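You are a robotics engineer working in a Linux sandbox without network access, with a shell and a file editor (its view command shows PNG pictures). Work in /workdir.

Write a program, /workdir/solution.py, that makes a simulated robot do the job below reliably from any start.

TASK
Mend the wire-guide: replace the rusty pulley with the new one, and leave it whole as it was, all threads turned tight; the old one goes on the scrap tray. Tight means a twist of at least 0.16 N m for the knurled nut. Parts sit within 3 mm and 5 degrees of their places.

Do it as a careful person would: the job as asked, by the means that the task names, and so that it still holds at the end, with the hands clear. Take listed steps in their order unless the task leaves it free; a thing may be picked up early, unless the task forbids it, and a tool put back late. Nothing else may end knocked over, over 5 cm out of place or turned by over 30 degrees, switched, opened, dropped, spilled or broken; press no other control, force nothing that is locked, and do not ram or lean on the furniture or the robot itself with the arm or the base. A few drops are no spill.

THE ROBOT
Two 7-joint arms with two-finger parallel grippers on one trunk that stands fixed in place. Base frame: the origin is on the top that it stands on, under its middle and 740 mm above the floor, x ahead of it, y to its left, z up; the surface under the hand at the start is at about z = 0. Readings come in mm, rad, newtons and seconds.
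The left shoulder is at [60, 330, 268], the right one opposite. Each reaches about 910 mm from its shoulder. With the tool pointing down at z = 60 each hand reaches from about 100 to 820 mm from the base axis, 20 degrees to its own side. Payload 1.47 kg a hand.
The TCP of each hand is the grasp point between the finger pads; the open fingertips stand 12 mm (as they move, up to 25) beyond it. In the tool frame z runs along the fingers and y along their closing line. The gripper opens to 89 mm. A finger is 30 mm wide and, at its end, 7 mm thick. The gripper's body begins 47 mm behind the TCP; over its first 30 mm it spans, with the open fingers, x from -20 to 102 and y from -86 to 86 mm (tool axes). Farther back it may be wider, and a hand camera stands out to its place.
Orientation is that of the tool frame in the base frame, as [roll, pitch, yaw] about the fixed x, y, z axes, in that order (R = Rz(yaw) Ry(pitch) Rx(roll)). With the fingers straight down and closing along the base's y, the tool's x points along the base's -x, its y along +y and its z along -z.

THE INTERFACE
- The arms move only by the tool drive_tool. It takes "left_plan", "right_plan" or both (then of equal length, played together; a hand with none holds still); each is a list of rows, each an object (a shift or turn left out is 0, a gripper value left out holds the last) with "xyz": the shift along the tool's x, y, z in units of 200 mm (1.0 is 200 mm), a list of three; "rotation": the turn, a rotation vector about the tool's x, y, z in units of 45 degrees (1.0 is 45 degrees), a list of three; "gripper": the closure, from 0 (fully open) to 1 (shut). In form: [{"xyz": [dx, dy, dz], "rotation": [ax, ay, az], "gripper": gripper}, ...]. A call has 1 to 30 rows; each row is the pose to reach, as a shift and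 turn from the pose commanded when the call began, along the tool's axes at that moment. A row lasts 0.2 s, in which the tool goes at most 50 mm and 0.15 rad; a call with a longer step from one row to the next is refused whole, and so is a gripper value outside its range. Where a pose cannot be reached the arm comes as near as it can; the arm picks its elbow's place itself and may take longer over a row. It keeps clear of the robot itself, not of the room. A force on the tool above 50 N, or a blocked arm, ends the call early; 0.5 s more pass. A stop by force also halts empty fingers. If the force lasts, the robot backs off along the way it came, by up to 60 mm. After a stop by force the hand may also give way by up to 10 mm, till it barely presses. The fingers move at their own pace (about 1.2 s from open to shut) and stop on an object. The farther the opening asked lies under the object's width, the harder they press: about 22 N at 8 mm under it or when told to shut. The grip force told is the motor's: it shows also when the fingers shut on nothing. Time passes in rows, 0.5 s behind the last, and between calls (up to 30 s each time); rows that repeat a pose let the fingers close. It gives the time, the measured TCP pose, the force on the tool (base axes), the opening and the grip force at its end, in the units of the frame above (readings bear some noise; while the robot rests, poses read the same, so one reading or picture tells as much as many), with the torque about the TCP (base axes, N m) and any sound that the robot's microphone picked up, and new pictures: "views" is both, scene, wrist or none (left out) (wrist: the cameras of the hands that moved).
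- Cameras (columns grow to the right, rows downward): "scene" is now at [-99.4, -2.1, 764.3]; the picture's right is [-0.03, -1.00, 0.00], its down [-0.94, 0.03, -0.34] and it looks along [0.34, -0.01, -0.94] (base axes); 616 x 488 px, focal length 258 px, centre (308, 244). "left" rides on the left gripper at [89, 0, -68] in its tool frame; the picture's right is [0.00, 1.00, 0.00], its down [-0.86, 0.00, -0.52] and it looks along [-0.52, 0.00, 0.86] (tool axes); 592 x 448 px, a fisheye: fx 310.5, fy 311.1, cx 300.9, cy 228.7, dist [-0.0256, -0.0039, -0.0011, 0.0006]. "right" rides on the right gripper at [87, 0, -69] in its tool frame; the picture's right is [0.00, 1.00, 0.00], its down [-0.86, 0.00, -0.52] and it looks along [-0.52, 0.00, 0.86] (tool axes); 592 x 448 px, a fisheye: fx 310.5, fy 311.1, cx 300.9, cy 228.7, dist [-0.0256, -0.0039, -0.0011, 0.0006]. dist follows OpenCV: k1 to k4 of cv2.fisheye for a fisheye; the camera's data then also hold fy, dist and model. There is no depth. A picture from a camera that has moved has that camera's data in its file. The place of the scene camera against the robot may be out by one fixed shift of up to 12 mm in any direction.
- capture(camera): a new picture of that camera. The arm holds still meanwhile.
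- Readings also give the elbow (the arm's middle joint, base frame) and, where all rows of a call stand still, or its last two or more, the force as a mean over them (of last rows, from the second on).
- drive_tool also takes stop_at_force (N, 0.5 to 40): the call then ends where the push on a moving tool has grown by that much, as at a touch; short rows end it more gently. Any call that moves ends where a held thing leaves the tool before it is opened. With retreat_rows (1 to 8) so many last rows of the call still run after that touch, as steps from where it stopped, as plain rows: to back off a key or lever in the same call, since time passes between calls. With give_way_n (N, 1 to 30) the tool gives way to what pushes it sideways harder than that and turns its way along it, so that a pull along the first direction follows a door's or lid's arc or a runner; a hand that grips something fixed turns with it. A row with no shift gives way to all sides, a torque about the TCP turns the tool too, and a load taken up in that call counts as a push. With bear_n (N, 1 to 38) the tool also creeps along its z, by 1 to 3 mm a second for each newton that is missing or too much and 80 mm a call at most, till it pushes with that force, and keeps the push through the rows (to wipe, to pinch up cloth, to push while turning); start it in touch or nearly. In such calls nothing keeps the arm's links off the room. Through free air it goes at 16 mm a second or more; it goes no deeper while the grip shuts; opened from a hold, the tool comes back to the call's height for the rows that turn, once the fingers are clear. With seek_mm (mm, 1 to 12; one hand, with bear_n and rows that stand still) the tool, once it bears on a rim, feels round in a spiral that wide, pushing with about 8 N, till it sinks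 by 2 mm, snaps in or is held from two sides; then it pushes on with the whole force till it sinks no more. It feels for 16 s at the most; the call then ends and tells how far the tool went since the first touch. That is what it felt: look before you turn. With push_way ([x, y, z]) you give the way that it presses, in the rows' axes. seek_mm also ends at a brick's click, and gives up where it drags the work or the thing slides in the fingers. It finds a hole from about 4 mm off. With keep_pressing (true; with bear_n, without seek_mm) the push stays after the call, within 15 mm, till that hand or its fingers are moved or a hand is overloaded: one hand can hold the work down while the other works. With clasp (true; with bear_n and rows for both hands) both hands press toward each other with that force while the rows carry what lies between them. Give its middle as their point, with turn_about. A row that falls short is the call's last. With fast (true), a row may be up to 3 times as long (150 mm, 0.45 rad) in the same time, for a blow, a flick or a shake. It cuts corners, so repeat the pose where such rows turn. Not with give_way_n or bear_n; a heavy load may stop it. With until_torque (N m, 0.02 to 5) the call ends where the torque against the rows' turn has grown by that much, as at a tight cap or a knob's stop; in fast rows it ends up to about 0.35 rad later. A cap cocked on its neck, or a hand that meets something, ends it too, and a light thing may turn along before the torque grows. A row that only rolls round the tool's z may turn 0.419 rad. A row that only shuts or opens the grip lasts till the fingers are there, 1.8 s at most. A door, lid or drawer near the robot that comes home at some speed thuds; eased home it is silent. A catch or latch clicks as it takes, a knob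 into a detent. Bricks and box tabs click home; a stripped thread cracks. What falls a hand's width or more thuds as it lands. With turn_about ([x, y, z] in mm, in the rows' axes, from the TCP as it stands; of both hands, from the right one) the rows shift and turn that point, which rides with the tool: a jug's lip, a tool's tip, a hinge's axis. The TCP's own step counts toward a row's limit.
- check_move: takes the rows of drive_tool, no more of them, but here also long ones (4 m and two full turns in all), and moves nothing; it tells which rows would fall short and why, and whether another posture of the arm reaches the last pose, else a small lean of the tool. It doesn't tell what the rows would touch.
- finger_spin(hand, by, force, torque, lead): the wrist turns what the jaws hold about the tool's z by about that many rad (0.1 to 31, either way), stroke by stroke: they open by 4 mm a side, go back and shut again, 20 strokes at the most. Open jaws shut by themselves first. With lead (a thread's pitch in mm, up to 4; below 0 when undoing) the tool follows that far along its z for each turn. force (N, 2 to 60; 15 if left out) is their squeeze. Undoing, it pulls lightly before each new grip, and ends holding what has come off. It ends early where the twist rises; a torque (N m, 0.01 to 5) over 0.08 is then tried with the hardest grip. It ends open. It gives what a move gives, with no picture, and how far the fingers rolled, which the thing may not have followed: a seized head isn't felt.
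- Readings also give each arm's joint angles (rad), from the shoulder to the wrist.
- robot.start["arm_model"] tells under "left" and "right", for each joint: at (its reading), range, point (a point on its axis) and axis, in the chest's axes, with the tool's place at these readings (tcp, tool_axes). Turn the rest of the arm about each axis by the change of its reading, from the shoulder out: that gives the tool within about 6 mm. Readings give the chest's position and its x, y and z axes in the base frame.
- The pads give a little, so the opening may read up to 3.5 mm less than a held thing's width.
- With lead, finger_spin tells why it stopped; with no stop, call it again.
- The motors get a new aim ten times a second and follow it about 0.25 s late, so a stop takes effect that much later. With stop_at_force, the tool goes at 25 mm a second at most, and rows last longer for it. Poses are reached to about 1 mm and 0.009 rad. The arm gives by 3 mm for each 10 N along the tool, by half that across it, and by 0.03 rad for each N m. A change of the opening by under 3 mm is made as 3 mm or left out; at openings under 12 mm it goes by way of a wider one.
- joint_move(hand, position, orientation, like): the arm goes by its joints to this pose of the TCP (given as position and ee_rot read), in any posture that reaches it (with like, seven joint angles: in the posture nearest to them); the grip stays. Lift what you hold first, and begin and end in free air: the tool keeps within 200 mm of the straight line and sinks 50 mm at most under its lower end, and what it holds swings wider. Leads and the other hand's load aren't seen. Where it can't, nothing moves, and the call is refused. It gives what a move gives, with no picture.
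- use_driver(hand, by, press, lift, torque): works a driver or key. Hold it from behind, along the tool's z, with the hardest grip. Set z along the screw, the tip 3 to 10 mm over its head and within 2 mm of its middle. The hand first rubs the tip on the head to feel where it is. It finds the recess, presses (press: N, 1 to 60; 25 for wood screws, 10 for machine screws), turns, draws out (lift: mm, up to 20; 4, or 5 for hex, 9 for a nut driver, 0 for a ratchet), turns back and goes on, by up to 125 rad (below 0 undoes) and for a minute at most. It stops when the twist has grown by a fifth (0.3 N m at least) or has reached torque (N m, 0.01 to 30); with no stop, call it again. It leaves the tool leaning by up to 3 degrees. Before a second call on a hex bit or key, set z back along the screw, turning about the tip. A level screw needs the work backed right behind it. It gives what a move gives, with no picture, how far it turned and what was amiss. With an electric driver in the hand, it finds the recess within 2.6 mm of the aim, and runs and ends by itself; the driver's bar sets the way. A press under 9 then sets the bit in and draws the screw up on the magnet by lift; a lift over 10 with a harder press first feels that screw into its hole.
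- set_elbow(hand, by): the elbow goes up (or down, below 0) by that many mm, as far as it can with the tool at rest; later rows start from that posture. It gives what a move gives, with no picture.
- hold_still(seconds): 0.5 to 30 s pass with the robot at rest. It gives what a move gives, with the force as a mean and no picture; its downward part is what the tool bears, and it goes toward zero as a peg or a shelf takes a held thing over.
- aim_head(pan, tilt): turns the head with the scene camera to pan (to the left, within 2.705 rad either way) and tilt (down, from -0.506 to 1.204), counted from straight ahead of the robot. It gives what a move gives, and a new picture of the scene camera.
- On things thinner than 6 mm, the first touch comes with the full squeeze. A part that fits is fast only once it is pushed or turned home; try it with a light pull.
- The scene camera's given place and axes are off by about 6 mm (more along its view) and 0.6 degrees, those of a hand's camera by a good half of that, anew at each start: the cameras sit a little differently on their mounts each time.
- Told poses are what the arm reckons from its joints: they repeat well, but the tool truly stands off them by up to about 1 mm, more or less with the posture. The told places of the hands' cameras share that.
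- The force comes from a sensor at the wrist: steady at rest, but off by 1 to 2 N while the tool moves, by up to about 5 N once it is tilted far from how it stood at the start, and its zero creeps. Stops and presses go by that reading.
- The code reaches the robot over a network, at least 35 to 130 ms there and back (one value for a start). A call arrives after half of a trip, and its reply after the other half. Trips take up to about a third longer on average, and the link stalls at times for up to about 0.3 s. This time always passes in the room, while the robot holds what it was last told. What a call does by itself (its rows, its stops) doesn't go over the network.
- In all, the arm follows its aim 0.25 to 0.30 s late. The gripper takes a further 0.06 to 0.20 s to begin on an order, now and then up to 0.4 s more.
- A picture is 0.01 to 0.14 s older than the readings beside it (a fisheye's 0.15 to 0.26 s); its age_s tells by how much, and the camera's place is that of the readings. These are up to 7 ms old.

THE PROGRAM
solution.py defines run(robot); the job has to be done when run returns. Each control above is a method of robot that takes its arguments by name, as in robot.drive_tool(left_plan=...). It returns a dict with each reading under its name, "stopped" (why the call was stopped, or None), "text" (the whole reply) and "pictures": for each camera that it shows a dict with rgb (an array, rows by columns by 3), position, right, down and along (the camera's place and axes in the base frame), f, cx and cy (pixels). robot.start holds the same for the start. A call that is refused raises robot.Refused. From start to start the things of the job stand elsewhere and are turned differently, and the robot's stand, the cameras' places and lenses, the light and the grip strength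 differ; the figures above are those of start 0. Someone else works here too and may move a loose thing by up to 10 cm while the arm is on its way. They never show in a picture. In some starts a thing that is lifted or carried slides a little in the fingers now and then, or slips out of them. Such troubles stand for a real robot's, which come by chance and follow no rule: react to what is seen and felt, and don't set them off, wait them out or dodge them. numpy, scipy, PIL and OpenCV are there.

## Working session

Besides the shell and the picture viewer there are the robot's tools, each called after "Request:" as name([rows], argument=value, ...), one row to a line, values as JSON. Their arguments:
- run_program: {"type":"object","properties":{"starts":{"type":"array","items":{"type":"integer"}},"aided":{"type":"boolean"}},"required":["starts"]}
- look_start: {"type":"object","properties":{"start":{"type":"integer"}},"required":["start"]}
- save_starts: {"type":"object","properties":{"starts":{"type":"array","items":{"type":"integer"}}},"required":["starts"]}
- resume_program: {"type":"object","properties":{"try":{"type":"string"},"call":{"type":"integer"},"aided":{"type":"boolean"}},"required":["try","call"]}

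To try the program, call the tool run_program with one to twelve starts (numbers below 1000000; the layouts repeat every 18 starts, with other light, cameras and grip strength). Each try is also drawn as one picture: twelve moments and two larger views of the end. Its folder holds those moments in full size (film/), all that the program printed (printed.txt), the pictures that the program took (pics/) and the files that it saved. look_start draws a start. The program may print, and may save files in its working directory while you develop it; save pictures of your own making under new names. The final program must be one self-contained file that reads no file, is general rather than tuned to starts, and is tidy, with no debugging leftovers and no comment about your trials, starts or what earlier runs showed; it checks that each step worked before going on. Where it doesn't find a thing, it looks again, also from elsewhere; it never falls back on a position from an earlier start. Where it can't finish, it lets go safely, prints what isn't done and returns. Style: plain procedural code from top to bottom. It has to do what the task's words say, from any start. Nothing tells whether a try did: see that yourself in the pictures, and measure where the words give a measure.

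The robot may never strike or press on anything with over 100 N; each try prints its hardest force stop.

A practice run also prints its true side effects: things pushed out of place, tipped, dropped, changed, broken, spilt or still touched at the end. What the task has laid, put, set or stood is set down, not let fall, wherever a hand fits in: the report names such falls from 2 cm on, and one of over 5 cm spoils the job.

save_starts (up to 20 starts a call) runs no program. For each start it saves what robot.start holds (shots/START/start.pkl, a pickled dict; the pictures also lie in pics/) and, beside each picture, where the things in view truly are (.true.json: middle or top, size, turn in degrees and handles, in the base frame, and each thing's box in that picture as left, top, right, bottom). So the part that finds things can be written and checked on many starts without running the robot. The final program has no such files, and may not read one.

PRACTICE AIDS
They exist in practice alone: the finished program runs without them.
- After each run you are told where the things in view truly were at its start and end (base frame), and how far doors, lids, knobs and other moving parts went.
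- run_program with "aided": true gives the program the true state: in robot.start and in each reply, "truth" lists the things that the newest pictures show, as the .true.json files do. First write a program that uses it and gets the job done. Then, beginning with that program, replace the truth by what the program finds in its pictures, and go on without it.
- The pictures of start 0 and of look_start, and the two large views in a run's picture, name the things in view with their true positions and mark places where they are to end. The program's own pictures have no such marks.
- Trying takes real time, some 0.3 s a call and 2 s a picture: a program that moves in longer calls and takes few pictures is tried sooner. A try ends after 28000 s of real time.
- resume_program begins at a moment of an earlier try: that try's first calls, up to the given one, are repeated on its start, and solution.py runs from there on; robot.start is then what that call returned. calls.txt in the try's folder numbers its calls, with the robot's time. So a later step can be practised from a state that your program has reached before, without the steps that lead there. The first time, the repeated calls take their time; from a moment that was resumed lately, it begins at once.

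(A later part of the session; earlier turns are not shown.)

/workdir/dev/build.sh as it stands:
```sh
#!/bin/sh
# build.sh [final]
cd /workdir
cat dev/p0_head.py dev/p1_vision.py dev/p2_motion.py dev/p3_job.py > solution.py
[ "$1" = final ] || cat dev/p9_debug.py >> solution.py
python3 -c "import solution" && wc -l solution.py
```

```bash
cd /workdir && cat dev/p2_motion.py
```

```text
# ---------------------------------------------------------------- what is in the way

def box(pose, back, front, half_width):
    """The map cells in a rectangle that lies along the yaw of an (x, y, yaw)."""
    along, across = np.moveaxis(turned(MAP - pose[:2], -pose[2]), -1, 0)
    return (back < along) & (along < front) & (abs(across) < half_width)


def grown(layer, by):
    size = 2 * int(by / MAP_CELL) + 1
    kernel = cv2.getStructuringElement(cv2.MORPH_ELLIPSE, (size, size))
    return cv2.dilate(layer.astype(np.float32), kernel)


def map_values(layer, points):
    cells = np.round((np.asarray(points)[..., :2] - MAP[0, 0]) / MAP_CELL).astype(int)
    cells = np.clip(cells, 0, np.array(MAP.shape[1::-1]) - 1)
    return layer[..., cells[..., 1], cells[..., 0]]


def robot_heights():
    """The heights of the mast and of the arms' columns on the map."""
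    mast, feet = gap(MAP, (0, 0)), np.minimum(gap(MAP, FOOT['left']), gap(MAP, FOOT['right']))
    return np.max([(mast < 55) * 65, box((0, 0, 0), -95, 52, 37) * 180, (mast < 40) * 900,
                   (feet < 66) * 20, (feet < 56) * 340], 0)


def floor_heights():
    """The heights of the level surfaces on which a part can lie."""
    guide, half = state['guide'], TRAY['half_width']
    return np.max([box(guide, -26, 152, 50) * 8, box(guide, -48, 130, 37) * GUIDE_TOP,
                   box(state['tray'], -half, half, TRAY['half_length']) * TRAY['floor']], 0)


def room_heights(without=None):
    """The heights of the known things on the map, but for the part that is to be handled."""
    guide, tray, leaflet = state['guide'], state['tray'], state['leaflet']
    a, b = TRAY['half_width'], TRAY['half_length']
    walls = box(tray, -a - 2, a + 2, b + 2) & ~box(tray, 8 - a, a - 8, b - 8)
    knob, axle, pin, clamp = (box(guide, -61, -40, 12), box(guide, -10, 10, 10),
                              box(guide, 43, 61, 9), box(guide, 88, 120, 16))
    layers = [floor_heights(), walls * TRAY['rim'], knob * 55, axle * 97, pin * 86, clamp * 72]
    for part, place in state['at'].items():
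        if part != without:
            half = max(PARTS[part]['profile'])[0] + 2
            shape = box(place, -40, 40, half) if part == 'bridge' else gap(MAP, place) < half
            layers.append(shape * (middle_of(part, place)[2] + extent(part, part_axes(place)[2])))
    if leaflet is not None:
        stand = box(leaflet, 0, LEAFLET['depth'] + 15, LEAFLET['half_width'] + 20)
        layers.append(stand * np.interp((MAP - leaflet[:2]) @ heading(leaflet[2]),
                                        (4, LEAFLET['run'] - 20), (0, LEAFLET['height'] + 10)))
    return np.max(layers, 0)


def tool_axes(poses):
    yaw, lean = np.asarray(poses).T[3:]
    angles = np.stack([np.full_like(yaw, np.pi), -lean, yaw], -1)
    return Rotation.from_euler('xyz', angles).as_matrix()


def finger_length(opening):
    """How far the fingertips stand beyond the TCP."""
    return np.sqrt(55 ** 2 - (35.5 - (FULL_OPENING - opening) / 2) ** 2) - 30


def finger_depth(opening, lean):
    """How far the lowest corner of the fingers lies under the TCP."""
    return finger_length(opening) * np.cos(lean) + 14 * abs(np.sin(lean))


def hand_shape(opening):
    """Points on the fingers, the gripper's body, the camera and the wrist, in tool axes."""
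    points = [(x, side * (opening / 2 + out), finger_length(opening) - back)
              for out, back in ((0, 0), (7, 0), (13, 23), (19, 46), (34, 61), (42, 75))
              for x in (-14, 0, 14) for side in (-1, 1)]
    points += [(x, y, -47) for x in np.linspace(-20, 102, 9) for y in (-30, -15, 0, 15, 30)]
    points += [(112, y, z) for y in (-30, 0, 30) for z in (-70, -100)]
    points += [(*(45 * heading(angle)), z) for angle in np.arange(12) * np.pi / 6
               for z in (-80, -140, -200, -260)]
    return np.array(points)


def arm_posture(hand, poses):
    """For each pose: the arm's bearing, the place of its wrist, and that from the shoulder."""
    axes = tool_axes(poses)
    flange = poses[..., :3] - 247 * axes[..., 2]
    outward = at_height(flange[..., :2] - FOOT[hand], 0)
    bearing = np.arctan2(outward[..., 1], outward[..., 0])
    outward -= (outward * axes[..., 2]).sum(-1, keepdims=True) * axes[..., 2]
    wrist = flange - 76 * outward / np.linalg.norm(outward, axis=-1, keepdims=True)
    return bearing, wrist, np.linalg.norm(wrist - at_height(FOOT[hand], 268), axis=-1)


def in_reach(hand, poses):
    """Which poses the arm takes well; a steep lean along its own line would flip its wrist."""
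    bearing, wrist, stretch = arm_posture(hand, poses)
    turn, lean = abs(wrap(poses[:, 3] - bearing)), poses[:, 4].clip(0)
    apart = gap(poses[:, :3] - 200 * tool_axes(poses)[..., 2], FOOT[OTHER[hand]])
    return ((turn < 2.4) & ((lean < 0.65) | (turn > 1.2)) & (abs(bearing) < 2.7) & (apart > 180)
            & (stretch > 165 + 100 * lean) & (stretch < 630) & (gap(wrist, FOOT[hand]) > 130))


def overlaps(hand, poses, shape, heights):
    """For each pose, how far points of the hand and the forearm's end lie under the heights."""
    points = poses[:, None, :3] + shape @ tool_axes(poses).transpose(0, 2, 1)
    joint = arm_posture(hand, poses)[1][:, None] + circle(50, -55)[::40, :3]
    points = np.concatenate([points, joint], 1)
    return map_values(heights, points) - points[..., 2]


def pose_costs(hand, poses, opening, without=None):
    """How awkward each pose is; infinite where the hand does not fit or the arm does not reach."""
    solid = np.maximum(room_heights(without), state['fixed'])
    layers = np.array([solid, grown(solid, 6), grown(np.maximum(solid, state['clutter']), 15)])
    hits, close, near = (overlaps(hand, poses, hand_shape(opening), layers) > 0).sum(-1)
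    bearing, _, stretch = arm_posture(hand, poses)
    apart = gap(poses[:, :2] + 30 * heading(poses[:, 3]).T, FOOT[OTHER[hand]])
    cost = (0.4 * wrap(poses[:, 3] - bearing) ** 2 + 8 * abs(poses[:, 4]) + 4 * (poses[:, 4] != 0)
            + np.maximum(210 - stretch, 0) / 25 + 2 * np.sqrt(close) + np.sqrt(near)
            + np.maximum(200 - apart, 0) / 5)
    return np.where(in_reach(hand, poses) & (hits == 0), cost, np.inf)


def choices_from(hand, poses, opening, extra, without=None):
    """The (cost, hand, pose, opening) of those poses that fit."""
    costs = pose_costs(hand, poses, opening, without) + extra
    return [(cost, hand, pose, opening) for cost, pose in zip(costs, poses) if cost < np.inf]


def spaced(way, step=40., turn=0.13):
    """Poses along a way, from after its start to its end, at most a step and a turn apart."""
    changes = np.diff(way, axis=0)
    rows = np.r_[0, np.cumsum(np.maximum(np.linalg.norm(changes[:, :3], axis=1) / step,
                                         np.linalg.norm(changes[:, 3:], axis=1) / turn) + 1e-9)]
    marks = np.linspace(0, rows[-1], int(rows[-1]) + 2)[1:]
    return np.transpose([np.interp(marks, rows, column) for column in np.transpose(way)])


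def arc(hand, start, end, power):
    """A way round the arm's foot; the higher the power, the longer it keeps near the foot."""
    offsets = np.array([start[:2], end[:2]]) - FOOT[hand]
    radii = np.linalg.norm(offsets, axis=1)
    if radii[0] > radii[1]:
        return arc(hand, end, start, power)[::-1]
    outward = np.linspace(0, 1, 121) ** power
    bearings = np.linspace(*np.arctan2(offsets[:, 1], offsets[:, 0]), 121)
    way = np.linspace(start, end, 121)
    way[:, :2] = FOOT[hand] + (np.interp(outward, (0, 1), radii) * heading(bearings)).T
    way[:, 4] = np.interp(outward, (0, 1), (start[4], end[4]))
    return way


def unwound(hand, pose):
    """The pose with its yaw counted from the arm's bearing, as the wrist joint counts it."""
    bearing = arm_posture(hand, pose)[0]
    return np.r_[pose[:3], bearing + wrap(pose[3] - bearing), pose[4]]


def ways(hand, start, goal):
    """Ways across the bench, each with a least height: first the plain ones, then detours."""
    for least in (0, 170, 270, HIGH):
        yield np.linspace(start, goal, 121), least
        yield arc(hand, start, goal, 1), least
        yield arc(hand, start, goal, 5), least
    random = np.random.default_rng(0)
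    for spread in np.linspace(0.3, 1, 150):
        via = start + random.uniform() * (goal - start)
        via += spread * random.normal(0, (130, 130, 0, 0.8, 0.3))
        yield np.vstack([np.linspace(start, via, 80), np.linspace(via, goal, 80)]), 0


def routes(hand, goal, opening):
    """Clear routes to a pose. They keep low, so that a part which slips does not fall far.

    Over the first bit, the robot is left to keep clear of itself, so that a tight spot can be left.
    """
    start, goal = aimed(hand), unwound(hand, goal)
    heights = grown(np.maximum(room_heights(), state['clutter']), 12) + 10
    heights = np.array([heights, np.maximum(heights, state['fixed'])]).clip(30)
    shape = hand_shape(opening)
    if state['held']:
        load = rectangle(38 if state['held'] == 'bridge' else 21, 21)[::12, :2]
        shape = np.vstack([shape, at_height(load + state['grip']['middle'][:2], 30)])
    for way, least in ways(hand, start, goal):
        over_things, over_all = way[:, 2] + overlaps(hand, way, shape, heights).max(-1)
        needed = np.maximum(np.r_[over_things[:8], over_all[8:]], least)
        needed[[0, -1]] = np.maximum(needed[[0, -1]], (start[2], goal[2]))
        steps = np.linalg.norm(np.diff(way, axis=0) * (1, 1, 0, 120, 120), axis=1)
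        gone = np.r_[0, np.cumsum(steps)]
        way[:, 2] = (needed - 1.5 * np.maximum(abs(gone[:, None] - gone) - 15, 0)).max(1)
        if needed.max() < HIGH + 15 and in_reach(hand, way[8:]).all():
            legs = ([start, way[0]], way, [way[-1], goal])
            yield np.vstack([spaced(leg, 20. if state['held'] else 35.) for leg in legs])


# ---------------------------------------------------------------- moving

def reading(hand, name):
    return np.array(state['reply'][f'{hand}_{name}'])


def measured(hand):
    _, pitch, yaw = reading(hand, 'ee_rot')
    return unwound(hand, np.r_[reading(hand, 'position'), yaw, -pitch])


def aimed(hand):
    """The pose last commanded, from which the rows of the next call count."""
    position, axes = state['aim'][hand]
    _, pitch, yaw = Rotation.from_matrix(axes).as_euler('xyz')
    return unwound(hand, np.r_[position, yaw, -pitch])


def aim_as_measured(hand):
    axes = Rotation.from_euler('xyz', reading(hand, 'ee_rot')).as_matrix()
    state['aim'][hand] = (reading(hand, 'position'), axes)


def rows_for(hand, poses):
    """Poses as rows of a plan: shifts and turns from the pose last commanded."""
    position, axes = state['aim'][hand]
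    shifts = (poses[:, :3] - position) @ axes / 200
    turns = Rotation.from_matrix(axes.T @ tool_axes(poses)).as_rotvec() / (np.pi / 4)
    return [dict(xyz=shift, rotation=turn)
            for shift, turn in zip(shifts.round(7).tolist(), turns.round(7).tolist())]


def drive(robot, hand, poses, openings=None, **options):
    """Go through the poses; openings maps row numbers to jaw openings. Tells if it was stopped."""
    poses = np.array(poses)
    rows = rows_for(hand, poses)
    for number, opening in (openings or {}).items():
        rows[number]['gripper'] = float(np.clip(1 - opening / FULL_OPENING, 0, 1))
    state['reply'] = robot.drive_tool(**{f'{hand}_plan': rows}, **options)
    stopped = state['reply']['stopped']
    state['aim'][hand] = (poses[-1, :3], tool_axes(poses[-1]))
    touched = stopped and 'lies on the row' in stopped
    if touched:
        state['aim'][hand][0][2] = measured(hand)[2]
    give, miss = 3 + 0.3 * np.linalg.norm(reading(hand, 'force')), measured(hand) - aimed(hand)
    if (stopped and not touched) or np.linalg.norm(miss[:3]) > give or abs(wrap(miss[3])) > 0.06:
        aim_as_measured(hand)
    check_grip(hand)
    return bool(stopped)


def check_grip(hand):
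    part = state['held']
    if part and reading(hand, 'gripper_width') < state['grip']['width'] - 4.5:
        on_the_axle = PARTS[part]['seat'] + THREAD_LENGTH * (part == 'nut')
        state['at'][part] = np.r_[held_place(hand)[:3], on_the_axle, 0]
        state['held'] = None
        state['lost'].add(part)
        raise Slip(f'the {part} slipped out of the fingers')


def set_jaws(robot, hand, opening):
    drive(robot, hand, [aimed(hand)], {0: opening})


def follow(robot, hand, poses, opening=None):
    """Go through poses in free air, setting the jaws in the first row if an opening is given."""
    for leg in np.array_split(poses, len(poses) // 23 + 1):
        stopped = drive(robot, hand, leg, opening and {0: opening})
        if stopped or np.linalg.norm((measured(hand) - leg[-1])[:3]) > 12:
            raise Trouble(f'the {hand} arm did not get where it was sent')


def feel_to(robot, hand, z, force, step=10.):
    """Go straight up or down to a height; tells whether a touch ended the move."""
    start = aimed(hand)
    step = max(step, abs(z - start[2]) / 29)
    return drive(robot, hand, spaced([start, start + (z - start[2]) * UP], step),
                 stop_at_force=force)


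def verdict_on(robot, hand, poses):
    return robot.check_move(**{f'{hand}_plan': rows_for(hand, np.array(poses))})['text']


def make_room(robot, hand):
    """Edge a low hand away from the robot's nearest column till it is free to go up."""
    for _ in range(4):
        pose = aimed(hand)
        if pose[2] > 250 or 'would meet' not in verdict_on(robot, hand, [pose + 50 * UP]):
            return
        away = pose[:2] - min((0, 0), *FOOT.values(), key=lambda column: gap(column, pose))
        drive(robot, hand, [pose + np.r_[10 * away / np.hypot(*away), 3, 0, 0]], stop_at_force=5)


def travel(robot, hand, goal, opening, then_down=0.):
    """Take a clear route to the goal, if the arm can also go on down from it. Tells if it went."""
    for _, poses in zip(range(24), routes(hand, goal, opening)):
        some = poses[::-(len(poses) // 28 + 1)][::-1]
        verdict = verdict_on(robot, hand, [*some, poses[-1] - then_down * UP])
        if 'no clear posture' in verdict:
            break
        if 'short' not in verdict:
            follow(robot, hand, poses, None if state['held'] else opening)
            return True
    return False


def lookout(hand, swing):
    """The high pose from which a hand overlooks the bench; swing counts towards the other arm."""
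    bearing = SIDE[hand] * swing
    return np.r_[FOOT[hand] + 360 * heading(bearing), HIGH, bearing, 0.26]


def move_by_joints(robot, hand, pose, joints):
    state['reply'] = robot.joint_move(hand=hand, position=pose[:3].tolist(),
                                      orientation=[np.pi, -pose[4], pose[3]], like=joints)
    state['aim'][hand] = (pose[:3], tool_axes(pose))
    if state['reply']['stopped']:
        aim_as_measured(hand)
        raise Trouble(f'the {hand} arm was stopped on its way')


def swing_to(robot, hand, swing):
    """Go from one high pose to a lookout, with the elbow up and the wrist unwound."""
    now = SIDE[hand] * arm_posture(hand, measured(hand))[0]
    for angle in np.linspace(now, swing, int(abs(swing - now) / 1.45) + 2)[1:]:
        move_by_joints(robot, hand, lookout(hand, angle), [angle, -0.6, 0., 2.19, 0., 1.29, 0.])


def park(robot, hand):
    """Turn a raised arm outwards with its upper arm upright, which leaves the other most room."""
    swing_to(robot, hand, -1.4)
    bearing = SIDE[hand] * -1.9
    move_by_joints(robot, hand, np.r_[FOOT[hand] + 370 * heading(bearing), 400, bearing, -0.45],
                   [-1.9, 0.07, 0., 1.44, 0., 2.08, 0.])


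def rise(robot, hand):
    """Bring a hand up from the bench to a lookout, or at least straight up."""
    make_room(robot, hand)
    now = SIDE[hand] * arm_posture(hand, measured(hand))[0]
    opening = float(reading(hand, 'gripper_width'))
    for swing in (np.clip(now, -1.4, 0.9), 0.5, 0., -0.7):
        if travel(robot, hand, lookout(hand, swing), opening):
            return
    feel_to(robot, hand, HIGH, 15)
    if measured(hand)[2] < 180:
        raise Trouble(f'the {hand} hand has no clear way up')


def withdraw(robot):
    """Park the arm that is over the bench; only one is there at a time."""
    if state['active']:
        rise(robot, state['active'])
        park(robot, state['active'])
        state['active'] = None


def untwist(robot, hand):
    """Go by way of a lookout if the last moves have left the elbow or the forearm rolled round."""
    if not state['held'] and abs(reading(hand, 'joint angles')[[2, 4]]).max() > 0.7:
        rise(robot, hand)
        swing_to(robot, hand, np.clip(SIDE[hand] * arm_posture(hand, measured(hand))[0], -1.4, 0.9))


def hover(robot, choices, height):
    """Go that high over the cheapest of the choices that works out; gives its hand and pose."""
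    failed = {hand: [] for hand in SIDE}
    if state['active']:
        make_room(robot, state['active'])
        untwist(robot, state['active'])
    for _, hand, pose, opening in sorted(choices, key=lambda choice: choice[0]):
        if len(failed[hand]) > 20 or any(
                gap(other, pose) < 30 and abs(wrap(other[3] - pose[3])) < 0.4
                and other[4] == pose[4] for other in failed[hand]):
            continue
        if state['active'] != hand:
            withdraw(robot)
            state['active'] = hand
            swing_to(robot, hand, np.clip(SIDE[hand] * arm_posture(hand, pose)[0], -1.4, 0.9))
        if travel(robot, hand, pose + height * UP, opening, height):
            return hand, unwound(hand, pose)
        failed[hand].append(pose)
    return None, None


def look(robot, hand):
    """A new view from a hand's camera; its doubt is how far places seen in it may be off."""
    if not state['held']:
        robot.hold_still(seconds=0.5)
    view = make_view(robot.capture(camera=hand)['pictures'][hand])
    view['doubt'] = 1.5 if hand in state['mount'] else 5.
    return remounted(view, state['mount'].get(hand, np.zeros(6)))
```

```bash
cd /workdir && sed -n 1,370p dev/p3_job.py
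```

```text
# ---------------------------------------------------------------- looking for the things

def overlook(robot, swings=(-1.4, -0.1, 0.95), earlier=()):
    """Views of the whole bench by each hand in turn, which also tell where the leaflet stands."""
    withdraw(robot)
    views = list(earlier)
    for hand in SIDE:
        for swing in swings:
            swing_to(robot, hand, swing)
            views.append(look(robot, hand))
        park(robot, hand)
    score, leaflet = find_leaflet(views)
    if score > GLIMPSED:
        state['leaflet'] = leaflet
    return views


def spot_in_view(view):
    """The spot of the bench in the middle of a picture."""
    return (view['position'] - view['axes'][:, 2] * view['position'][2] / view['axes'][2, 2])[:2]


def wood_round(view, place):
    """The share of a ring round a place that shows bare bench."""
    return sample(view, view['wood'], at_height(circle(48)[None, :, :2] + place[:2], 0)).mean()


def find_on_bench(views, part):
    """Score and place of the best match of an upright part that has bare bench round it."""
    best = (0., None)
    for view in views:
        score, place = find_part(view, part, np.r_[spot_in_view(view), 0, 0, 0], 400)
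        score *= min(1., 3 * wood_round(view, place))
        if score > best[0]:
            best = (score, place)
    return best


def map_bench(views):
    """Map the bare wood and the unknown things on it. Beyond it, ahead, a wall is assumed."""
    wood, green = [np.max([sample(view, view[colour], at_height(MAP, 0)) for view in views], 0)
                   for colour in ('wood', 'green')]
    known = grown(np.maximum(room_heights(), state['fixed']), 24) > 0
    state['bare'] = cv2.medianBlur(wood, 3) > 0.5
    state['clutter'] = 60. * ((cv2.medianBlur(wood + green, 5) < 0.5) & ~known)
    patches, _ = cv2.findContours(np.uint8(state['bare']), cv2.RETR_EXTERNAL, cv2.CHAIN_APPROX_NONE)
    border = cv2.convexHull(max(patches, key=cv2.contourArea))
    state['bench'] = cv2.fillConvexPoly(np.zeros_like(wood), border, 1) > 0
    state['fixed'][~state['bench'] & (MAP[..., 0] > 200)] = 280


def survey(robot):
    """Find the guide, the tray, the new pulley and the leaflet, and map the bare bench."""
    for hand in SIDE:
        aim_as_measured(hand)
        follow(robot, hand, spaced([aimed(hand), aimed(hand) + (HIGH - aimed(hand)[2]) * UP]))
    for hand in SIDE:
        swing_to(robot, hand, -1.4)
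    views = []
    for swings, least in (((-1.4, -0.1, 0.95), 0.45), ((-0.75, 0.45), 0.4), ((-0.4, 0.7), 0.33)):
        views = overlook(robot, swings, views)
        guide_score, guide = find_guide(views)
        tray_score, state['tray'] = find_tray(views, (250, 0), 650)
        pulley_score, pulley = find_on_bench(views, 'new pulley')
        if min(1.3 * guide_score, tray_score, pulley_score) > least:
            break
    else:
        raise Trouble('the guide, the tray and the new pulley were not all found')
    state['guide'] = guide
    state['at'] = {part: axle_place(part) for part in PARTS}
    state['at']['bridge'][:2] += HOLE_OFFSET * heading(guide[2])
    state['at']['new pulley'] = pulley
    state['worker'] = min(SIDE, key=lambda hand: (not 270 < gap(FOOT[hand], guide) < 620,
                                                  gap(FOOT[hand], state['tray'])))
    map_bench(views)


def axle_place(part):
    return np.r_[state['guide'], PARTS[part]['seat'], 0]


def on_axle(part):
    place = state['at'][part]
    return (place[3] >= PARTS[part]['seat']
            and gap(place, state['guide']) < 15 + HOLE_OFFSET * (part == 'bridge'))


def resting_heights(part):
    """The map of the heights at which a part can lie; below 0 where something else is."""
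    floors = floor_heights()
    free = np.max([room_heights(part), state['fixed'], state['clutter']], 0) < floors + 12
    floors[(grown(free, 3) == 0) | ~state['bench']] = -1
    return np.where(gap(MAP, state['guide']) < HOLE_OFFSET + 4, PARTS[part]['seat'], floors)


def sight(views, part, spot, reach, cell, floors, lifts):
    """Score and place of the best match near a spot, upright and lifted so far, or toppled.

    Of several views, the best two count, and they have to agree on the place.
    """
    cells = square_grid(spot, int(reach / cell), cell)
    floors, size, best = map_values(floors, cells), PARTS[part], (0., None)
    for floor in np.unique(floors[floors >= 0]):
        paint = sum(colour_at(view, size['colour'], at_height(cells, floor + 13)) for view in views)
        if paint[floors == floor].sum() * cell ** 2 < 30:
            continue
        rests = [(floor + lift, 0) for lift in lifts] + [(floor, tilt) for tilt in size['tilts']]
        for rest in rests:
            place = np.r_[spot[:2], 0, rest]
            yaws = yaws_near(part, place, np.pi if place[4] else np.pi / 2)
            maps = [maximum_filter(match_part(view, part, place, reach, cell, yaws),
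                                   (1, *[2 * int(view['doubt'] / cell) + 1] * 2)) for view in views]
            scores = np.sort(maps, 0)[-2:].mean(0) * (floors == floor)
            score, pose = best_of(scores, yaws, spot, cell)
            if score > best[0]:
                best = (score, np.r_[pose, rest])
    return best


def likely_places(views, part, reach):
    """The places at which the views show something like the part, the likeliest first."""
    floors, scores, places = resting_heights(part), [], []
    for view in views:
        floors[grown(sample(view, view['wood'], np.dstack([MAP, floors + 10])) < 0.5, 9) == 0] = -1
    for view in views:
        tile, cell = view['position'][2] / 3.5, 1.8 if part == 'bridge' else 1.
        for spot in square_grid(spot_in_view(view), int(reach / tile), tile).reshape(-1, 2):
            score, place = sight([view], part, spot, tile / 2 + 2, cell, floors, [0])
            if score > 0.25:
                scores.append(score * (1 + 0.7 * wood_round(view, place) ** 2))
                places.append(place)
    votes = [np.power(scores, 3)[gap(places, place) < 12].sum() for place in places]
    ranked = [places[number] for number in np.argsort(votes)[::-1]]
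    return [place for number, place in enumerate(ranked)
            if all(gap(better, place) > 15 for better in ranked[:number])]


def note_sighting(part, score, place, least=SEEN):
    """Take a match as the part's place if it is good enough; tells whether it was."""
    if score > least:
        last = state['at'][part]
        if place[4] == 0:
            place[2] = last[2] + wrap(2 * (place[2] - last[2])) / 2
        state['at'][part] = place
        state['lost'].discard(part)
    else:
        state['lost'].add(part)
    return score > least


def locate(robot, hand, part, least=SEEN):
    """Update a part's place from where the hand is; tells whether the part was seen there."""
    return note_sighting(part, *find_part(look(robot, hand), part, state['at'][part], 20), least)


def view_over(robot, hands, place, twist, height):
    """A picture from that high over a place, the hand turned about so far from its arm's line."""
    poses = grasp_poses(place, NUT_WIDTH, YAWS, LEANS[:8]) + height * UP
    choices = []
    for hand in hands:
        off = abs(wrap(poses[:, 3] - arm_posture(hand, poses)[0]) - twist)
        choices += choices_from(hand, poses, 60, 5 * off + 8 * (hand != state['active']))
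    hand, _ = hover(robot, choices, 0)
    return hand and look(robot, hand)


def views_round(robot, place, height):
    """Pictures from that high over a place, from up to three sides."""
    views = [view_over(robot, SIDE, place, twist, height) for twist in (-1.7, 0, 1.7)]
    return [view for view in views if view]


def close_looks(robot, part):
    """Sightings of a lost part from close by: first round its last place, then all over."""
    for reach in (300, 450):
        last = np.r_[state['at'][part][:3], 0, 0]
        views = views_round(robot, last, 170) if reach == 300 else overlook(robot)
        if views and state['leaflet'] is not None:
            state['leaflet'] = refit_leaflet(views, state['leaflet'])
        for place in likely_places(views, part, reach)[:3]:
            close = views_round(robot, place, 65)
            lifts = (0, 5, 8, 11, 14) if all(view['doubt'] < 2 for view in close) else [0]
            if close:
                yield sight(close, part, place, 16, 0.6, resting_heights(part), lifts)


def search(robot, part):
    """Find where and how a lost part lies; a weak match is taken only if none is better."""
    best = (0., None)
    for count, sighting in enumerate(close_looks(robot, part)):
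        best = max(best, sighting, key=lambda match: match[0])
        if best[0] > 0.55 - 0.04 * count:
            break
    if not note_sighting(part, *best):
        raise Trouble(f'the {part} is not to be seen')


def calibrate(robot, hand, part):
    """Find how a hand's camera sits on its mount, by viewing one part from several sides."""
    state['mount'].pop(hand, None)
    place = state['at'][part]
    top = middle_of(part, place)[2] + 5.5
    sightings, mount = [], np.zeros(6)

    def misses(guess):
        errors = [project(remounted(view, guess[:6]), np.r_[guess[6:], top]) - pixel
                  for view, pixel in sightings]
        return np.r_[np.ravel(errors) / 0.6, guess[:3] / 3.5, guess[3:6] / 0.006]

    for twist, height in ((0, 110), (-1.5, 50), (1.5, 50), (0, 50)):
        view = view_over(robot, [hand], place, twist, height)
        if not view:
            continue
        if len(sightings) == 3 and on_axle(part):
            feel_to(robot, hand, aimed(hand)[2] - 40, 6)
            view = look(robot, hand)
        score, seen = find_part(remounted(view, mount), part, place, 20)
        if score > GLIMPSED:
            sightings.append((view, project(remounted(view, mount), np.r_[seen[:2], top])))
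            fit = least_squares(misses, np.r_[mount, place[:2]], x_scale='jac')
            mount, place[:2] = fit.x[:6], fit.x[6:]
    if len(sightings) < 3 or abs(fit.fun[:-6]).max() > 6:
        raise Trouble(f'the {hand} camera did not get views of the {part} that agree')
    state['mount'][hand] = mount


# ---------------------------------------------------------------- handling the parts

def width_across(part, place, yaw):
    """The width of a part between the jaws of a hand that has that yaw."""
    line = np.r_[heading(yaw + np.pi / 2), 0] @ part_axes(place)
    return extent(part, line) + extent(part, -line)


def opening_for(width):
    return min(width + SLACK, FULL_OPENING)


def off_upright(part, axes):
    """The angle by which a part with these axes is tipped; only the nut has a wrong way up."""
    level = np.clip(axes[..., 2, 2], -1, 1)
    return np.arccos(level if part == 'nut' else abs(level))


def grasp_poses(place, width, yaws, leans, ahead=0., middle=6.):
    """Hand poses whose pads' ends hold a middle that high over a place, so far to the camera."""
    yaw, lean = [grid.ravel() for grid in np.meshgrid(yaws, leans)]
    back = ahead + (middle + 2) * np.tan(lean)
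    return np.c_[place[:2] - (back * heading(yaw)).T, place[3] + finger_depth(width, lean) + 1.2,
                 yaw, lean]


def grasp_choices(part, hands, wanted):
    """Ways to take a part.

    A grip costs extra if it is off centre, shallow, turned, like one that has just failed, or such
    that no lean of the hand brings the part upright. On the axle the fingers can reach down past
    the part.
    """
    place, choices = state['at'][part], []
    depths = {0: 0, 5: 6, -7: -8} if on_axle(part) and part != 'nut' else {0: 0, 5: 6}
    leaned = tool_axes(grasp_poses(place, 0, 0, LEANS))
    middle = middle_of(part, place)[2] - place[3]
    for turns in (YAWS[::12], YAWS[6::12]) if has_direction(part, place) else [YAWS]:
        width = width_across(part, place, place[2] + turns[0])
        length = width_across(part, place, place[2] + turns[0] + np.pi / 2)
        variants = [(ahead, raised) for raised in depths
                    for ahead in (0, 10, -10, 25, -25) if abs(ahead) < max(11, length / 2)]
        poses = np.vstack([grasp_poses(place, width, place[2] + turns, LEANS[:10], ahead, middle)
                           + raised * UP for ahead, raised in variants])
        extra = np.repeat([0.3 * abs(ahead) + depths[raised] for ahead, raised in variants],
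                          len(poses) // len(variants))
        extra += 8 * np.maximum(extra, 0) * abs(poses[:, 4])
        in_hand = tool_axes(poses).transpose(0, 2, 1) @ part_axes(place)
        extra += 20 * off_upright(part, leaned[:, None] @ in_hand).min(0)
        for tried in state['tried']:
            extra += 8 * (gap(poses, tried) < 15) * (abs(np.sin(poses[:, 3] - tried[3])) < 0.6)
        if part == 'bridge':
            extra += 5 * ('bridge seat' in state) * (poses[:, 3] != place[2]) + 0.3 * width
        for hand in hands:
            choices += choices_from(hand, poses, opening_for(width),
                                    extra + 5 * (hand != wanted), part)
    return choices


def note_grip(hand, part, place):
    """Remember how the part, now at that place, sits in the jaws, which centre it."""
    pose = measured(hand)
    state['held'] = part
    state['grip'] = dict(middle=(middle_of(part, place) - pose[:3]) @ tool_axes(pose) * [1, 0, 1],
                         axes=tool_axes(aimed(hand)).T @ part_axes(place),
                         width=reading(hand, 'gripper_width'), toppled=place[4] != 0)


def held_place(hand):
    """Where the held part is, taken as upright."""
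    pose, grip = measured(hand), state['grip']
    x, y, z = pose[:3] + tool_axes(pose) @ grip['middle']
    axes = tool_axes(pose) @ grip['axes']
    return np.array([x, y, np.arctan2(axes[1, 0], axes[0, 0]),
                     z - extent(state['held'], -axes[2]), 0])


def carrying_poses(spots, foot, yaws, leans):
    """Hand poses that put the held part, or else the fingertips, at that height on the spots."""
    grip = state['grip']
    poses = grasp_poses(np.zeros(4), 0, yaws, leans)
    poses[:, :3] = -tool_axes(poses) @ grip['middle']
    poses[:, 2] += extent(state['held'], -(tool_axes(poses) @ grip['axes'])[:, 2])
    if foot < GUIDE_TOP:
        poses[:, 2] = np.maximum(poses[:, 2], finger_depth(grip['width'], poses[:, 4]) + 0.5)
    return np.vstack([poses + np.r_[spot[:2], foot, 0, 0] for spot in spots])


def carrying_choices(hand, poses, extra=0.):
    """Choices of poses for the loaded hand; it costs extra to turn it or to tip the part."""
    grip, now = state['grip'], aimed(hand)
    bearing = arm_posture(hand, poses)[0]
    turn = abs(bearing + wrap(poses[:, 3] - bearing) - now[3])
    tipped = off_upright(state['held'], tool_axes(poses) @ grip['axes'])
    return choices_from(hand, poses, opening_for(grip['width']), extra + turn + 40 * tipped)


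def reach_for(robot, part, wanted):
    """Put open jaws round a part, those of the wanted hand if they fit; gives the hand."""
    hands = SIDE
    for _ in range(7):
        if part in state['lost']:
            search(robot, part)
        last = state['at'][part].copy()
        choices = grasp_choices(part, [wanted] if on_axle(part) else hands, wanted)
        hand, pose = hover(robot, choices, 60)
        if not hand:
            overlook(robot)
            raise Trouble(f'no hand can get at the {part}')
        centred = on_axle(part) and not has_direction(part, last)
        seen = centred or locate(robot, hand, part, SEEN if hand in state['mount'] else GLIMPSED)
        hands = [hand] if seen else SIDE
        x, y, turn = (state['at'][part] - last)[:3]
        if seen and hand not in state['mount'] and last[4] == 0:
            calibrate(robot, hand, part)
        elif seen and np.hypot(x, y) < 4 and abs(turn) < 0.15:
            goal = pose + [x, y, 0, turn, 0]
            state['tried'].append(goal)
            follow(robot, hand, spaced([aimed(hand), goal + 32 * UP]))
            if feel_to(robot, hand, goal[2], 6) and measured(hand)[2] > goal[2] + 4:
                raise Trouble(f'something is in the way of the fingers at the {part}')
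            return hand
    raise Trouble(f'the {part} is not seen in one place twice')


def pick(robot, part, wanted):
    """Take a part from wherever it is and lift it clear; gives the hand that has it."""
    if state['held'] == part:
        return state['active']
    hand = reach_for(robot, part, wanted)
    fitted, width = on_axle(part), width_across(part, state['at'][part], aimed(hand)[3])
    if part == 'nut' and fitted and state['at'][part][4] == 0:
        unscrew(robot, hand)
    else:
        set_jaws(robot, hand, width - 15)
    if abs(reading(hand, 'gripper_width') - width) > 4:
        raise Trouble(f'the fingers missed the {part}')
    place = state['at'].pop(part)
    state['tried'].clear()
    if part == 'bridge' and 'bridge seat' not in state:
        place[2] = aimed(hand)[3] + wrap(2 * (place[2] - aimed(hand)[3])) / 2
        state['guide'][2] += wrap(2 * (place[2] - state['guide'][2])) / 2
        place[:2] = state['guide'][:2] + HOLE_OFFSET * heading(state['guide'][2])
```

```bash
cd /workdir && sed -n 371,740p dev/p3_job.py
```

```text
        state['bridge seat'] = place
    note_grip(hand, part, place)
    lift = AXLE_TOP + 6 - place[3] if fitted else 12
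    if feel_to(robot, hand, aimed(hand)[2] + lift, 20):
        raise Trouble(f'the {part} is caught')
    return hand


def release(robot, hand, foot):
    """Open the jaws round the part, which now stands at that height, and go up."""
    pose = aimed(hand)
    state['at'][state['held']] = np.r_[held_place(hand)[:3], foot, 0]
    state['held'] = None
    follow(robot, hand, [pose, *spaced([pose, pose + 55 * UP], 20)],
           opening_for(state['grip']['width']))


def set_down(robot, hand, goal, foot):
    """Lower the held part till it touches, and let go if that is at the right height."""
    follow(robot, hand, spaced([aimed(hand), goal + 35 * UP]))
    if not feel_to(robot, hand, goal[2] + 5, 4):
        feel_to(robot, hand, goal[2] - 8, 3, 1.5)
    if -6 < measured(hand)[2] - goal[2] < 15:
        release(robot, hand, foot)
        return True
    feel_to(robot, hand, goal[2] + 45, 20)
    return False


def free_spots(hands, near):
    """Roomy spots of bare bench near a place and in reach of the hands, as rows of (x, y, cost)."""
    free = state['bare'] & (np.maximum(room_heights(), state['fixed']) == 0)
    room = cv2.distanceTransform(free.astype(np.uint8), cv2.DIST_L2, 5) * MAP_CELL
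    cost = gap(MAP, near) - 4 * np.minimum(room, 75) - 2 * np.minimum(MAP[..., 0], 170)
    if 'new pulley' in state['at'] and not on_axle('new pulley'):
        cost -= 2 * np.minimum(gap(MAP, state['at']['new pulley']), 140)
    cost[room < 45] = np.inf
    for hand in hands:
        cost[abs(gap(MAP, FOOT[hand]) - 450) > 195] = np.inf
    cells = np.c_[MAP[cost < np.inf], cost[cost < np.inf] / 15]
    spots = []
    while len(cells) and len(spots) < 80:
        spots.append(cells[cells[:, 2].argmin()])
        cells = cells[gap(cells, spots[-1]) > 40]
    return np.array(spots)


def aside_choices(hand, taker):
    """Ways to put the held part on the bench where the taker's hand gets at it from above."""
    spots, grip = free_spots({hand, taker}, held_place(hand)), state['grip']
    if not len(spots):
        return []
    turn = held_place(hand)[2] - measured(hand)[3]
    grasps = np.vstack([grasp_poses(np.r_[spot, 0], 30, YAWS + turn, 0) for spot in spots])
    later = pose_costs(taker, grasps, 50).reshape(len(spots), 1, len(YAWS))
    if state['held'] != 'bridge':
        later = later.min(-1, keepdims=True)
    tipped = off_upright(state['held'], tool_axes(carrying_poses(spots[:1], 0, 0, LEANS))
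                         @ grip['axes'])
    leans = LEANS[np.argsort(tipped)[:4]]
    extra = np.broadcast_to(later + spots[:, 2, None, None], (len(spots), len(leans), len(YAWS)))
    return carrying_choices(hand, carrying_poses(spots, 0, YAWS, leans), extra.ravel())


def lay_aside(robot, hand, taker):
    """Put the held part on the bench, as upright as the hand's lean allows."""
    part = state['held']
    for _ in range(3):
        _, goal = hover(robot, aside_choices(hand, taker), 35)
        if goal is None:
            break
        if set_down(robot, hand, goal, 0):
            locate(robot, hand, part, SURE)
            return
        state['bare'] &= gap(MAP, goal) > 30
    raise Trouble(f'there is no free place for the {part}')


def sits_well(robot, hand):
    """Allow for a slide of the held part down the fingers; tells whether it still sits squarely."""
    part, place, view = state['held'], held_place(hand), look(robot, hand)
    slid = {slide: place - (0, 0, 0, slide, 0) for slide in range(-2, 14)}
    score, slide = max((match_part(view, part, slid[slide], 1.2, 0.3, place[2:3]).max(), slide)
                       for slide in slid)
    state['grip']['middle'][2] += slide * (slide > 1)
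    return score > SEEN


def bring_to_axle(robot, part):
    """Leave the working hand upright over the axle with the part; gives the pose that seats it."""
    worker = state['worker']
    seat = state['bridge seat'] if part == 'bridge' else axle_place(part)
    for _ in range(8):
        hand = pick(robot, part, worker)
        along, _, down = np.diag(state['grip']['axes'])
        square = down < -0.998 and (part != 'bridge' or along > 0.99)
        if hand == worker and square and not state['grip']['toppled']:
            poses = carrying_poses([seat], seat[3], seat[2] if part == 'bridge' else YAWS, 0)
            _, goal = hover(robot, carrying_choices(hand, poses + 8 * UP), AXLE_TOP + 9 - seat[3])
            if goal is None:
                raise Trouble(f'there is no clear way to the axle for the {part}')
            if sits_well(robot, hand):
                return carrying_poses([seat], seat[3], goal[3], 0)[0]
        lay_aside(robot, hand, worker)
    raise Trouble(f'the {part} does not sit well in the fingers')


def slide_on(robot, hand, goal, short):
    """Lower the held part over the axle, feeling for its hole, till it is that near its seat."""
    part = state['held']
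    tip = goal[2] + AXLE_TOP - PARTS[part]['seat']
    above = np.r_[goal[:2], tip + 4, goal[3:]]
    follow(robot, hand, spaced([aimed(hand), above], 8))
    if feel_to(robot, hand, tip - 5, 4, 1.5) and measured(hand)[2] > tip - 2.5:
        drive(robot, hand, [aimed(hand)] * 3, bear_n=8, seek_mm=4)
        if measured(hand)[2] > tip - 2.5:
            raise Trouble(f'the hole of the {part} does not find the axle')
    for force in (5, 8, 11, 14, 14):
        ease = np.clip(0.15 * reading(hand, 'force')[:2], -1, 1)
        drive(robot, hand, [aimed(hand) + np.r_[ease, 0, 0, 0]])
        if not feel_to(robot, hand, goal[2] - 8, force, 2.):
            break
        if measured(hand)[2] < goal[2] + short:
            return
    raise Trouble(f'the {part} does not go down on its seat')


# ---------------------------------------------------------------- turning the nut

def nut_pose(yaw):
    """The pose in which a stroke begins, with the fingertips just clear of the bridge."""
    return np.r_[state['guide'][:2], PARTS['nut']['seat'] + 28.5, yaw, 0]


def stroke_ends(hand):
    """The lower and the higher yaw of the widest clear stroke, of half a turn at most."""
    yaws = arm_posture(hand, nut_pose(0))[0] + np.arange(-8, 9) * 0.2617
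    costs = pose_costs(hand, np.array([nut_pose(yaw) for yaw in yaws]), 44, 'nut')
    for span in (12, 10, 8, 6, 4):
        totals = [costs[first:first + span + 1].sum() for first in range(len(yaws) - span)]
        if min(totals) < np.inf:
            return yaws[np.argmin(totals)], yaws[np.argmin(totals) + span]
    raise Trouble('there is no room to turn the nut')


def regrip(robot, hand, yaw):
    """Open the jaws a little, roll round the nut to that yaw and shut them again."""
    start = aimed(hand)
    if abs(yaw - start[3]) > np.pi:
        halfway = nut_pose((start[3] + yaw) / 2)
        follow(robot, hand, [start, *spaced([start, halfway])], NUT_WIDTH + 9)
        start = halfway
    poses = [start, nut_pose(start[3]), *spaced([nut_pose(start[3]), nut_pose(yaw)], turn=0.4)]
    if drive(robot, hand, poses + poses[-1:], {0: NUT_WIDTH + 9, -1: NUT_WIDTH - 15}):
        raise Trouble('the hand was stopped on its way round the nut')
    if abs(reading(hand, 'gripper_width') - NUT_WIDTH) > 4:
        raise Trouble('the fingers missed the nut')


def turn_nut(robot, hand, yaw, step, **options):
    """Roll the nut to that yaw, following its thread; tells whether the move was stopped."""
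    start, place, seat = aimed(hand), state['at']['nut'], PARTS['nut']['seat']
    end = start + (yaw - start[3]) * np.array([0, 0, PITCH / (2 * np.pi), 1, 0])
    stopped = drive(robot, hand, spaced([start, end], turn=step), **options)
    place[3] += (aimed(hand)[3] - start[3]) * PITCH / (2 * np.pi)
    place[3] = np.clip(place[3], seat, seat + THREAD_LENGTH)
    return stopped


def nut_is_free(robot, hand):
    """Pull lightly at the gripped nut: on its thread, the arm gives instead of rising."""
    before = measured(hand)[2]
    drive(robot, hand, [aimed(hand) + 3.5 * UP] * 2)
    return measured(hand)[2] > before + 2


def unscrew(robot, hand):
    """Turn the nut, stroke by stroke, till it is free; ends holding it."""
    low, high = stroke_ends(hand)
    for _ in range(int(1.6 * THREAD_LENGTH / PITCH * 2 * np.pi / (high - low))):
        regrip(robot, hand, low)
        turn_nut(robot, hand, high, 0.4)
        risen = state['at']['nut'][3] - PARTS['nut']['seat']
        if risen > THREAD_LENGTH - 0.1 and nut_is_free(robot, hand):
            return
    raise Trouble('the nut does not come off')


def run_down(robot, hand):
    """Turn the nut down its thread till it meets the bridge, slowly over the last turn."""
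    low, high = stroke_ends(hand)
    for _ in range(int(1.6 * THREAD_LENGTH / PITCH * 2 * np.pi / (high - low))):
        to_go = state['at']['nut'][3] - PARTS['nut']['seat']
        if turn_nut(robot, hand, low, 0.4 if to_go > 1.2 * PITCH else 0.11, until_torque=0.09):
            return
        regrip(robot, hand, high)
    raise Trouble('the nut does not come down on the bridge')


def tighten(robot, hand, no_torque):
    """Turn on in small steps till the wrist feels a good margin over the twist that is asked."""
    low, high = stroke_ends(hand)
    most = 0.
    for _ in range(30):
        drive(robot, hand, [aimed(hand)] * 3)
        most = max(most, reading(hand, 'moment')[2] - no_torque)
        if most > 1.5 * TIGHT:
            break
        if aimed(hand)[3] < low:
            regrip(robot, hand, high)
        turn_nut(robot, hand, aimed(hand)[3] - 0.04, 0.1)
    if most < 1.15 * TIGHT:
        raise Trouble(f'the nut took only {most:.2f} N m')
    return most


# ---------------------------------------------------------------- the steps of the job

def measure_axle(robot):
    """Calibrate the working hand on the nut, which gives the axle, and read the bridge's yaw."""
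    hand, guide, at = state['worker'], state['guide'], state['at']
    calibrate(robot, hand, 'nut')
    at['bridge'][:2] += at['nut'][:2] - guide[:2]
    guide[:2] = at['rusty pulley'][:2] = at['nut'][:2]
    view = view_over(robot, [hand], at['bridge'], 1.5 * SIDE[hand], 70)
    if view and note_sighting('bridge', *find_part(view, 'bridge', at['bridge'], 10)):
        guide[2] = at['bridge'][2]


def take_off(robot, part):
    """Take a part off the axle, and see that it is left upright on the bench."""
    for _ in range(4):
        lay_aside(robot, pick(robot, part, state['worker']), state['worker'])
        if part in state['lost']:
            search(robot, part)
        if state['at'][part][4] == 0:
            return
    raise Trouble(f'the {part} does not stay upright on the bench')


def on_tray(part):
    inside = box(state['tray'], -TRAY['half_width'], TRAY['half_width'], TRAY['half_length'])
    return part not in state['lost'] and map_values(inside, state['at'][part])


def locate_tray(views, reach):
    score, tray = find_tray(views, state['tray'], reach)
    if score < SEEN:
        state['lost'].add('tray')
        raise Trouble('the tray is not to be seen')
    state['tray'] = tray
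    state['lost'].discard('tray')


def put_on_tray(robot, part):
    """Set a part down in the middle of the tray, with the other hand if the first cannot."""
    if 'tray' in state['lost']:
        locate_tray(overlook(robot), 400)
    if part in state['lost']:
        search(robot, part)
        if on_tray(part) and not grasp_choices(part, SIDE, state['worker']):
            return
    hand = pick(robot, part, state['worker'])
    for _ in range(6):
        last = state['tray']
        poses = carrying_poses([last], TRAY['floor'], last[2] + YAWS, LEANS)
        _, goal = hover(robot, carrying_choices(hand, poses), 60)
        if goal is None:
            lay_aside(robot, hand, OTHER[hand])
            hand = pick(robot, part, OTHER[hand])
            continue
        locate_tray([look(robot, hand)], 130)
        goal[:2] += (state['tray'] - last)[:2]
        if gap(state['tray'], last) < 12 and set_down(robot, hand, goal, TRAY['floor']):
            if not locate(robot, hand, part):
                search(robot, part)
            if on_tray(part):
                return
            break
    raise Trouble(f'the {part} is not on the tray')


def put_on(robot, part):
    hand = state['worker']
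    slide_on(robot, hand, bring_to_axle(robot, part), 3.5)
    release(robot, hand, PARTS[part]['seat'])
    check_seated(robot, hand, part)


def screw_on(robot, part):
    """Set the nut on the end of its thread, run it down and tighten it."""
    hand, goal = state['worker'], bring_to_axle(robot, part)
    no_torque = reading(hand, 'moment')[2]
    slide_on(robot, hand, goal, THREAD_LENGTH + 2.5)
    state['at'][part] = axle_place(part) + [0, 0, 0, THREAD_LENGTH, 0]
    state['held'] = None
    regrip(robot, hand, stroke_ends(hand)[1])
    drive(robot, hand, [aimed(hand) - 0.8 * UP])
    run_down(robot, hand)
    state['twist'] = tighten(robot, hand, no_torque)
    note_grip(hand, part, state['at'][part])
    release(robot, hand, PARTS[part]['seat'])
    check_seated(robot, hand, part)


def check_seated(robot, hand, part):
    """Seen at a slant, a part shows at its place only if it is also down on its seat."""
    seat = state['bridge seat'] if part == 'bridge' else state['guide']
    seen = locate(robot, hand, part, GLIMPSED)
    if not (seen and on_axle(part) and gap(state['at'][part], seat) < 2):
        raise Trouble(f'the {part} is not on its seat')


def let_go(robot):
    """Put down what is held, if need be right where it is, open the jaws and back off upwards."""
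    hand = state['active']
    if state['held'] and not feel_to(robot, hand, aimed(hand)[2] + 45, 25):
        attempt(robot, 'put the part aside', lay_aside, hand, state['worker'])
        if state['held']:
            feel_to(robot, hand, 15, 4)
    if state['held']:
        release(robot, hand, held_place(hand)[3])
    elif hand and aimed(hand)[2] < 150:
        set_jaws(robot, hand, reading(hand, 'gripper_width') + 10)
        feel_to(robot, hand, aimed(hand)[2] + 45, 25)


def attempt(robot, name, step, *arguments):
    """Run a step; if it does not work, say so and give the reason."""
    try:
        step(robot, *arguments)
    except (Trouble, robot.Refused) as trouble:
        print(f'Could not {name}: {trouble}')
        return trouble
    return None


def run(robot):
    """Do the steps in order; after one that fails, let go, look again and repeat it."""
    state.clear()
    state.update(reply=robot.start, aim={}, mount={}, at={}, held=None, active=None, leaflet=None,
                 lost=set(), tried=[], fixed=robot_heights())
    steps = [('find the things', survey),
             ('measure the axle', measure_axle),
             ('take the nut off', take_off, 'nut'),
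             ('take the bridge off', take_off, 'bridge'),
             ('put the rusty pulley on the tray', put_on_tray, 'rusty pulley'),
             ('put the new pulley on', put_on, 'new pulley'),
             ('put the bridge back', put_on, 'bridge'),
             ('screw the nut on tight', screw_on, 'nut')]
    failures = 0
    while steps and failures < 6:
        trouble = attempt(robot, *steps[0])
        if trouble:
            failures += 0.3 if isinstance(trouble, Slip) else 1
            attempt(robot, 'let go', let_go)
            state['lost'].update(steps[0][2:])
        else:
            steps, failures = steps[1:], 0
    if state['active']:
        attempt(robot, 'raise the hand', rise, state['active'])
    if steps:
        print('Not done: ' + '; '.join(step[0] for step in steps))
    else:
        print(f'The wire-guide is mended; the nut was turned to {state["twist"]:.2f} N m.')
```

```bash
cd /workdir && dev/build.sh final && awk 'length>100' solution.py | wc -l && grep -n -i "truth\|debug\|open(" solution.py | head
```

```text
1556 solution.py
0
```

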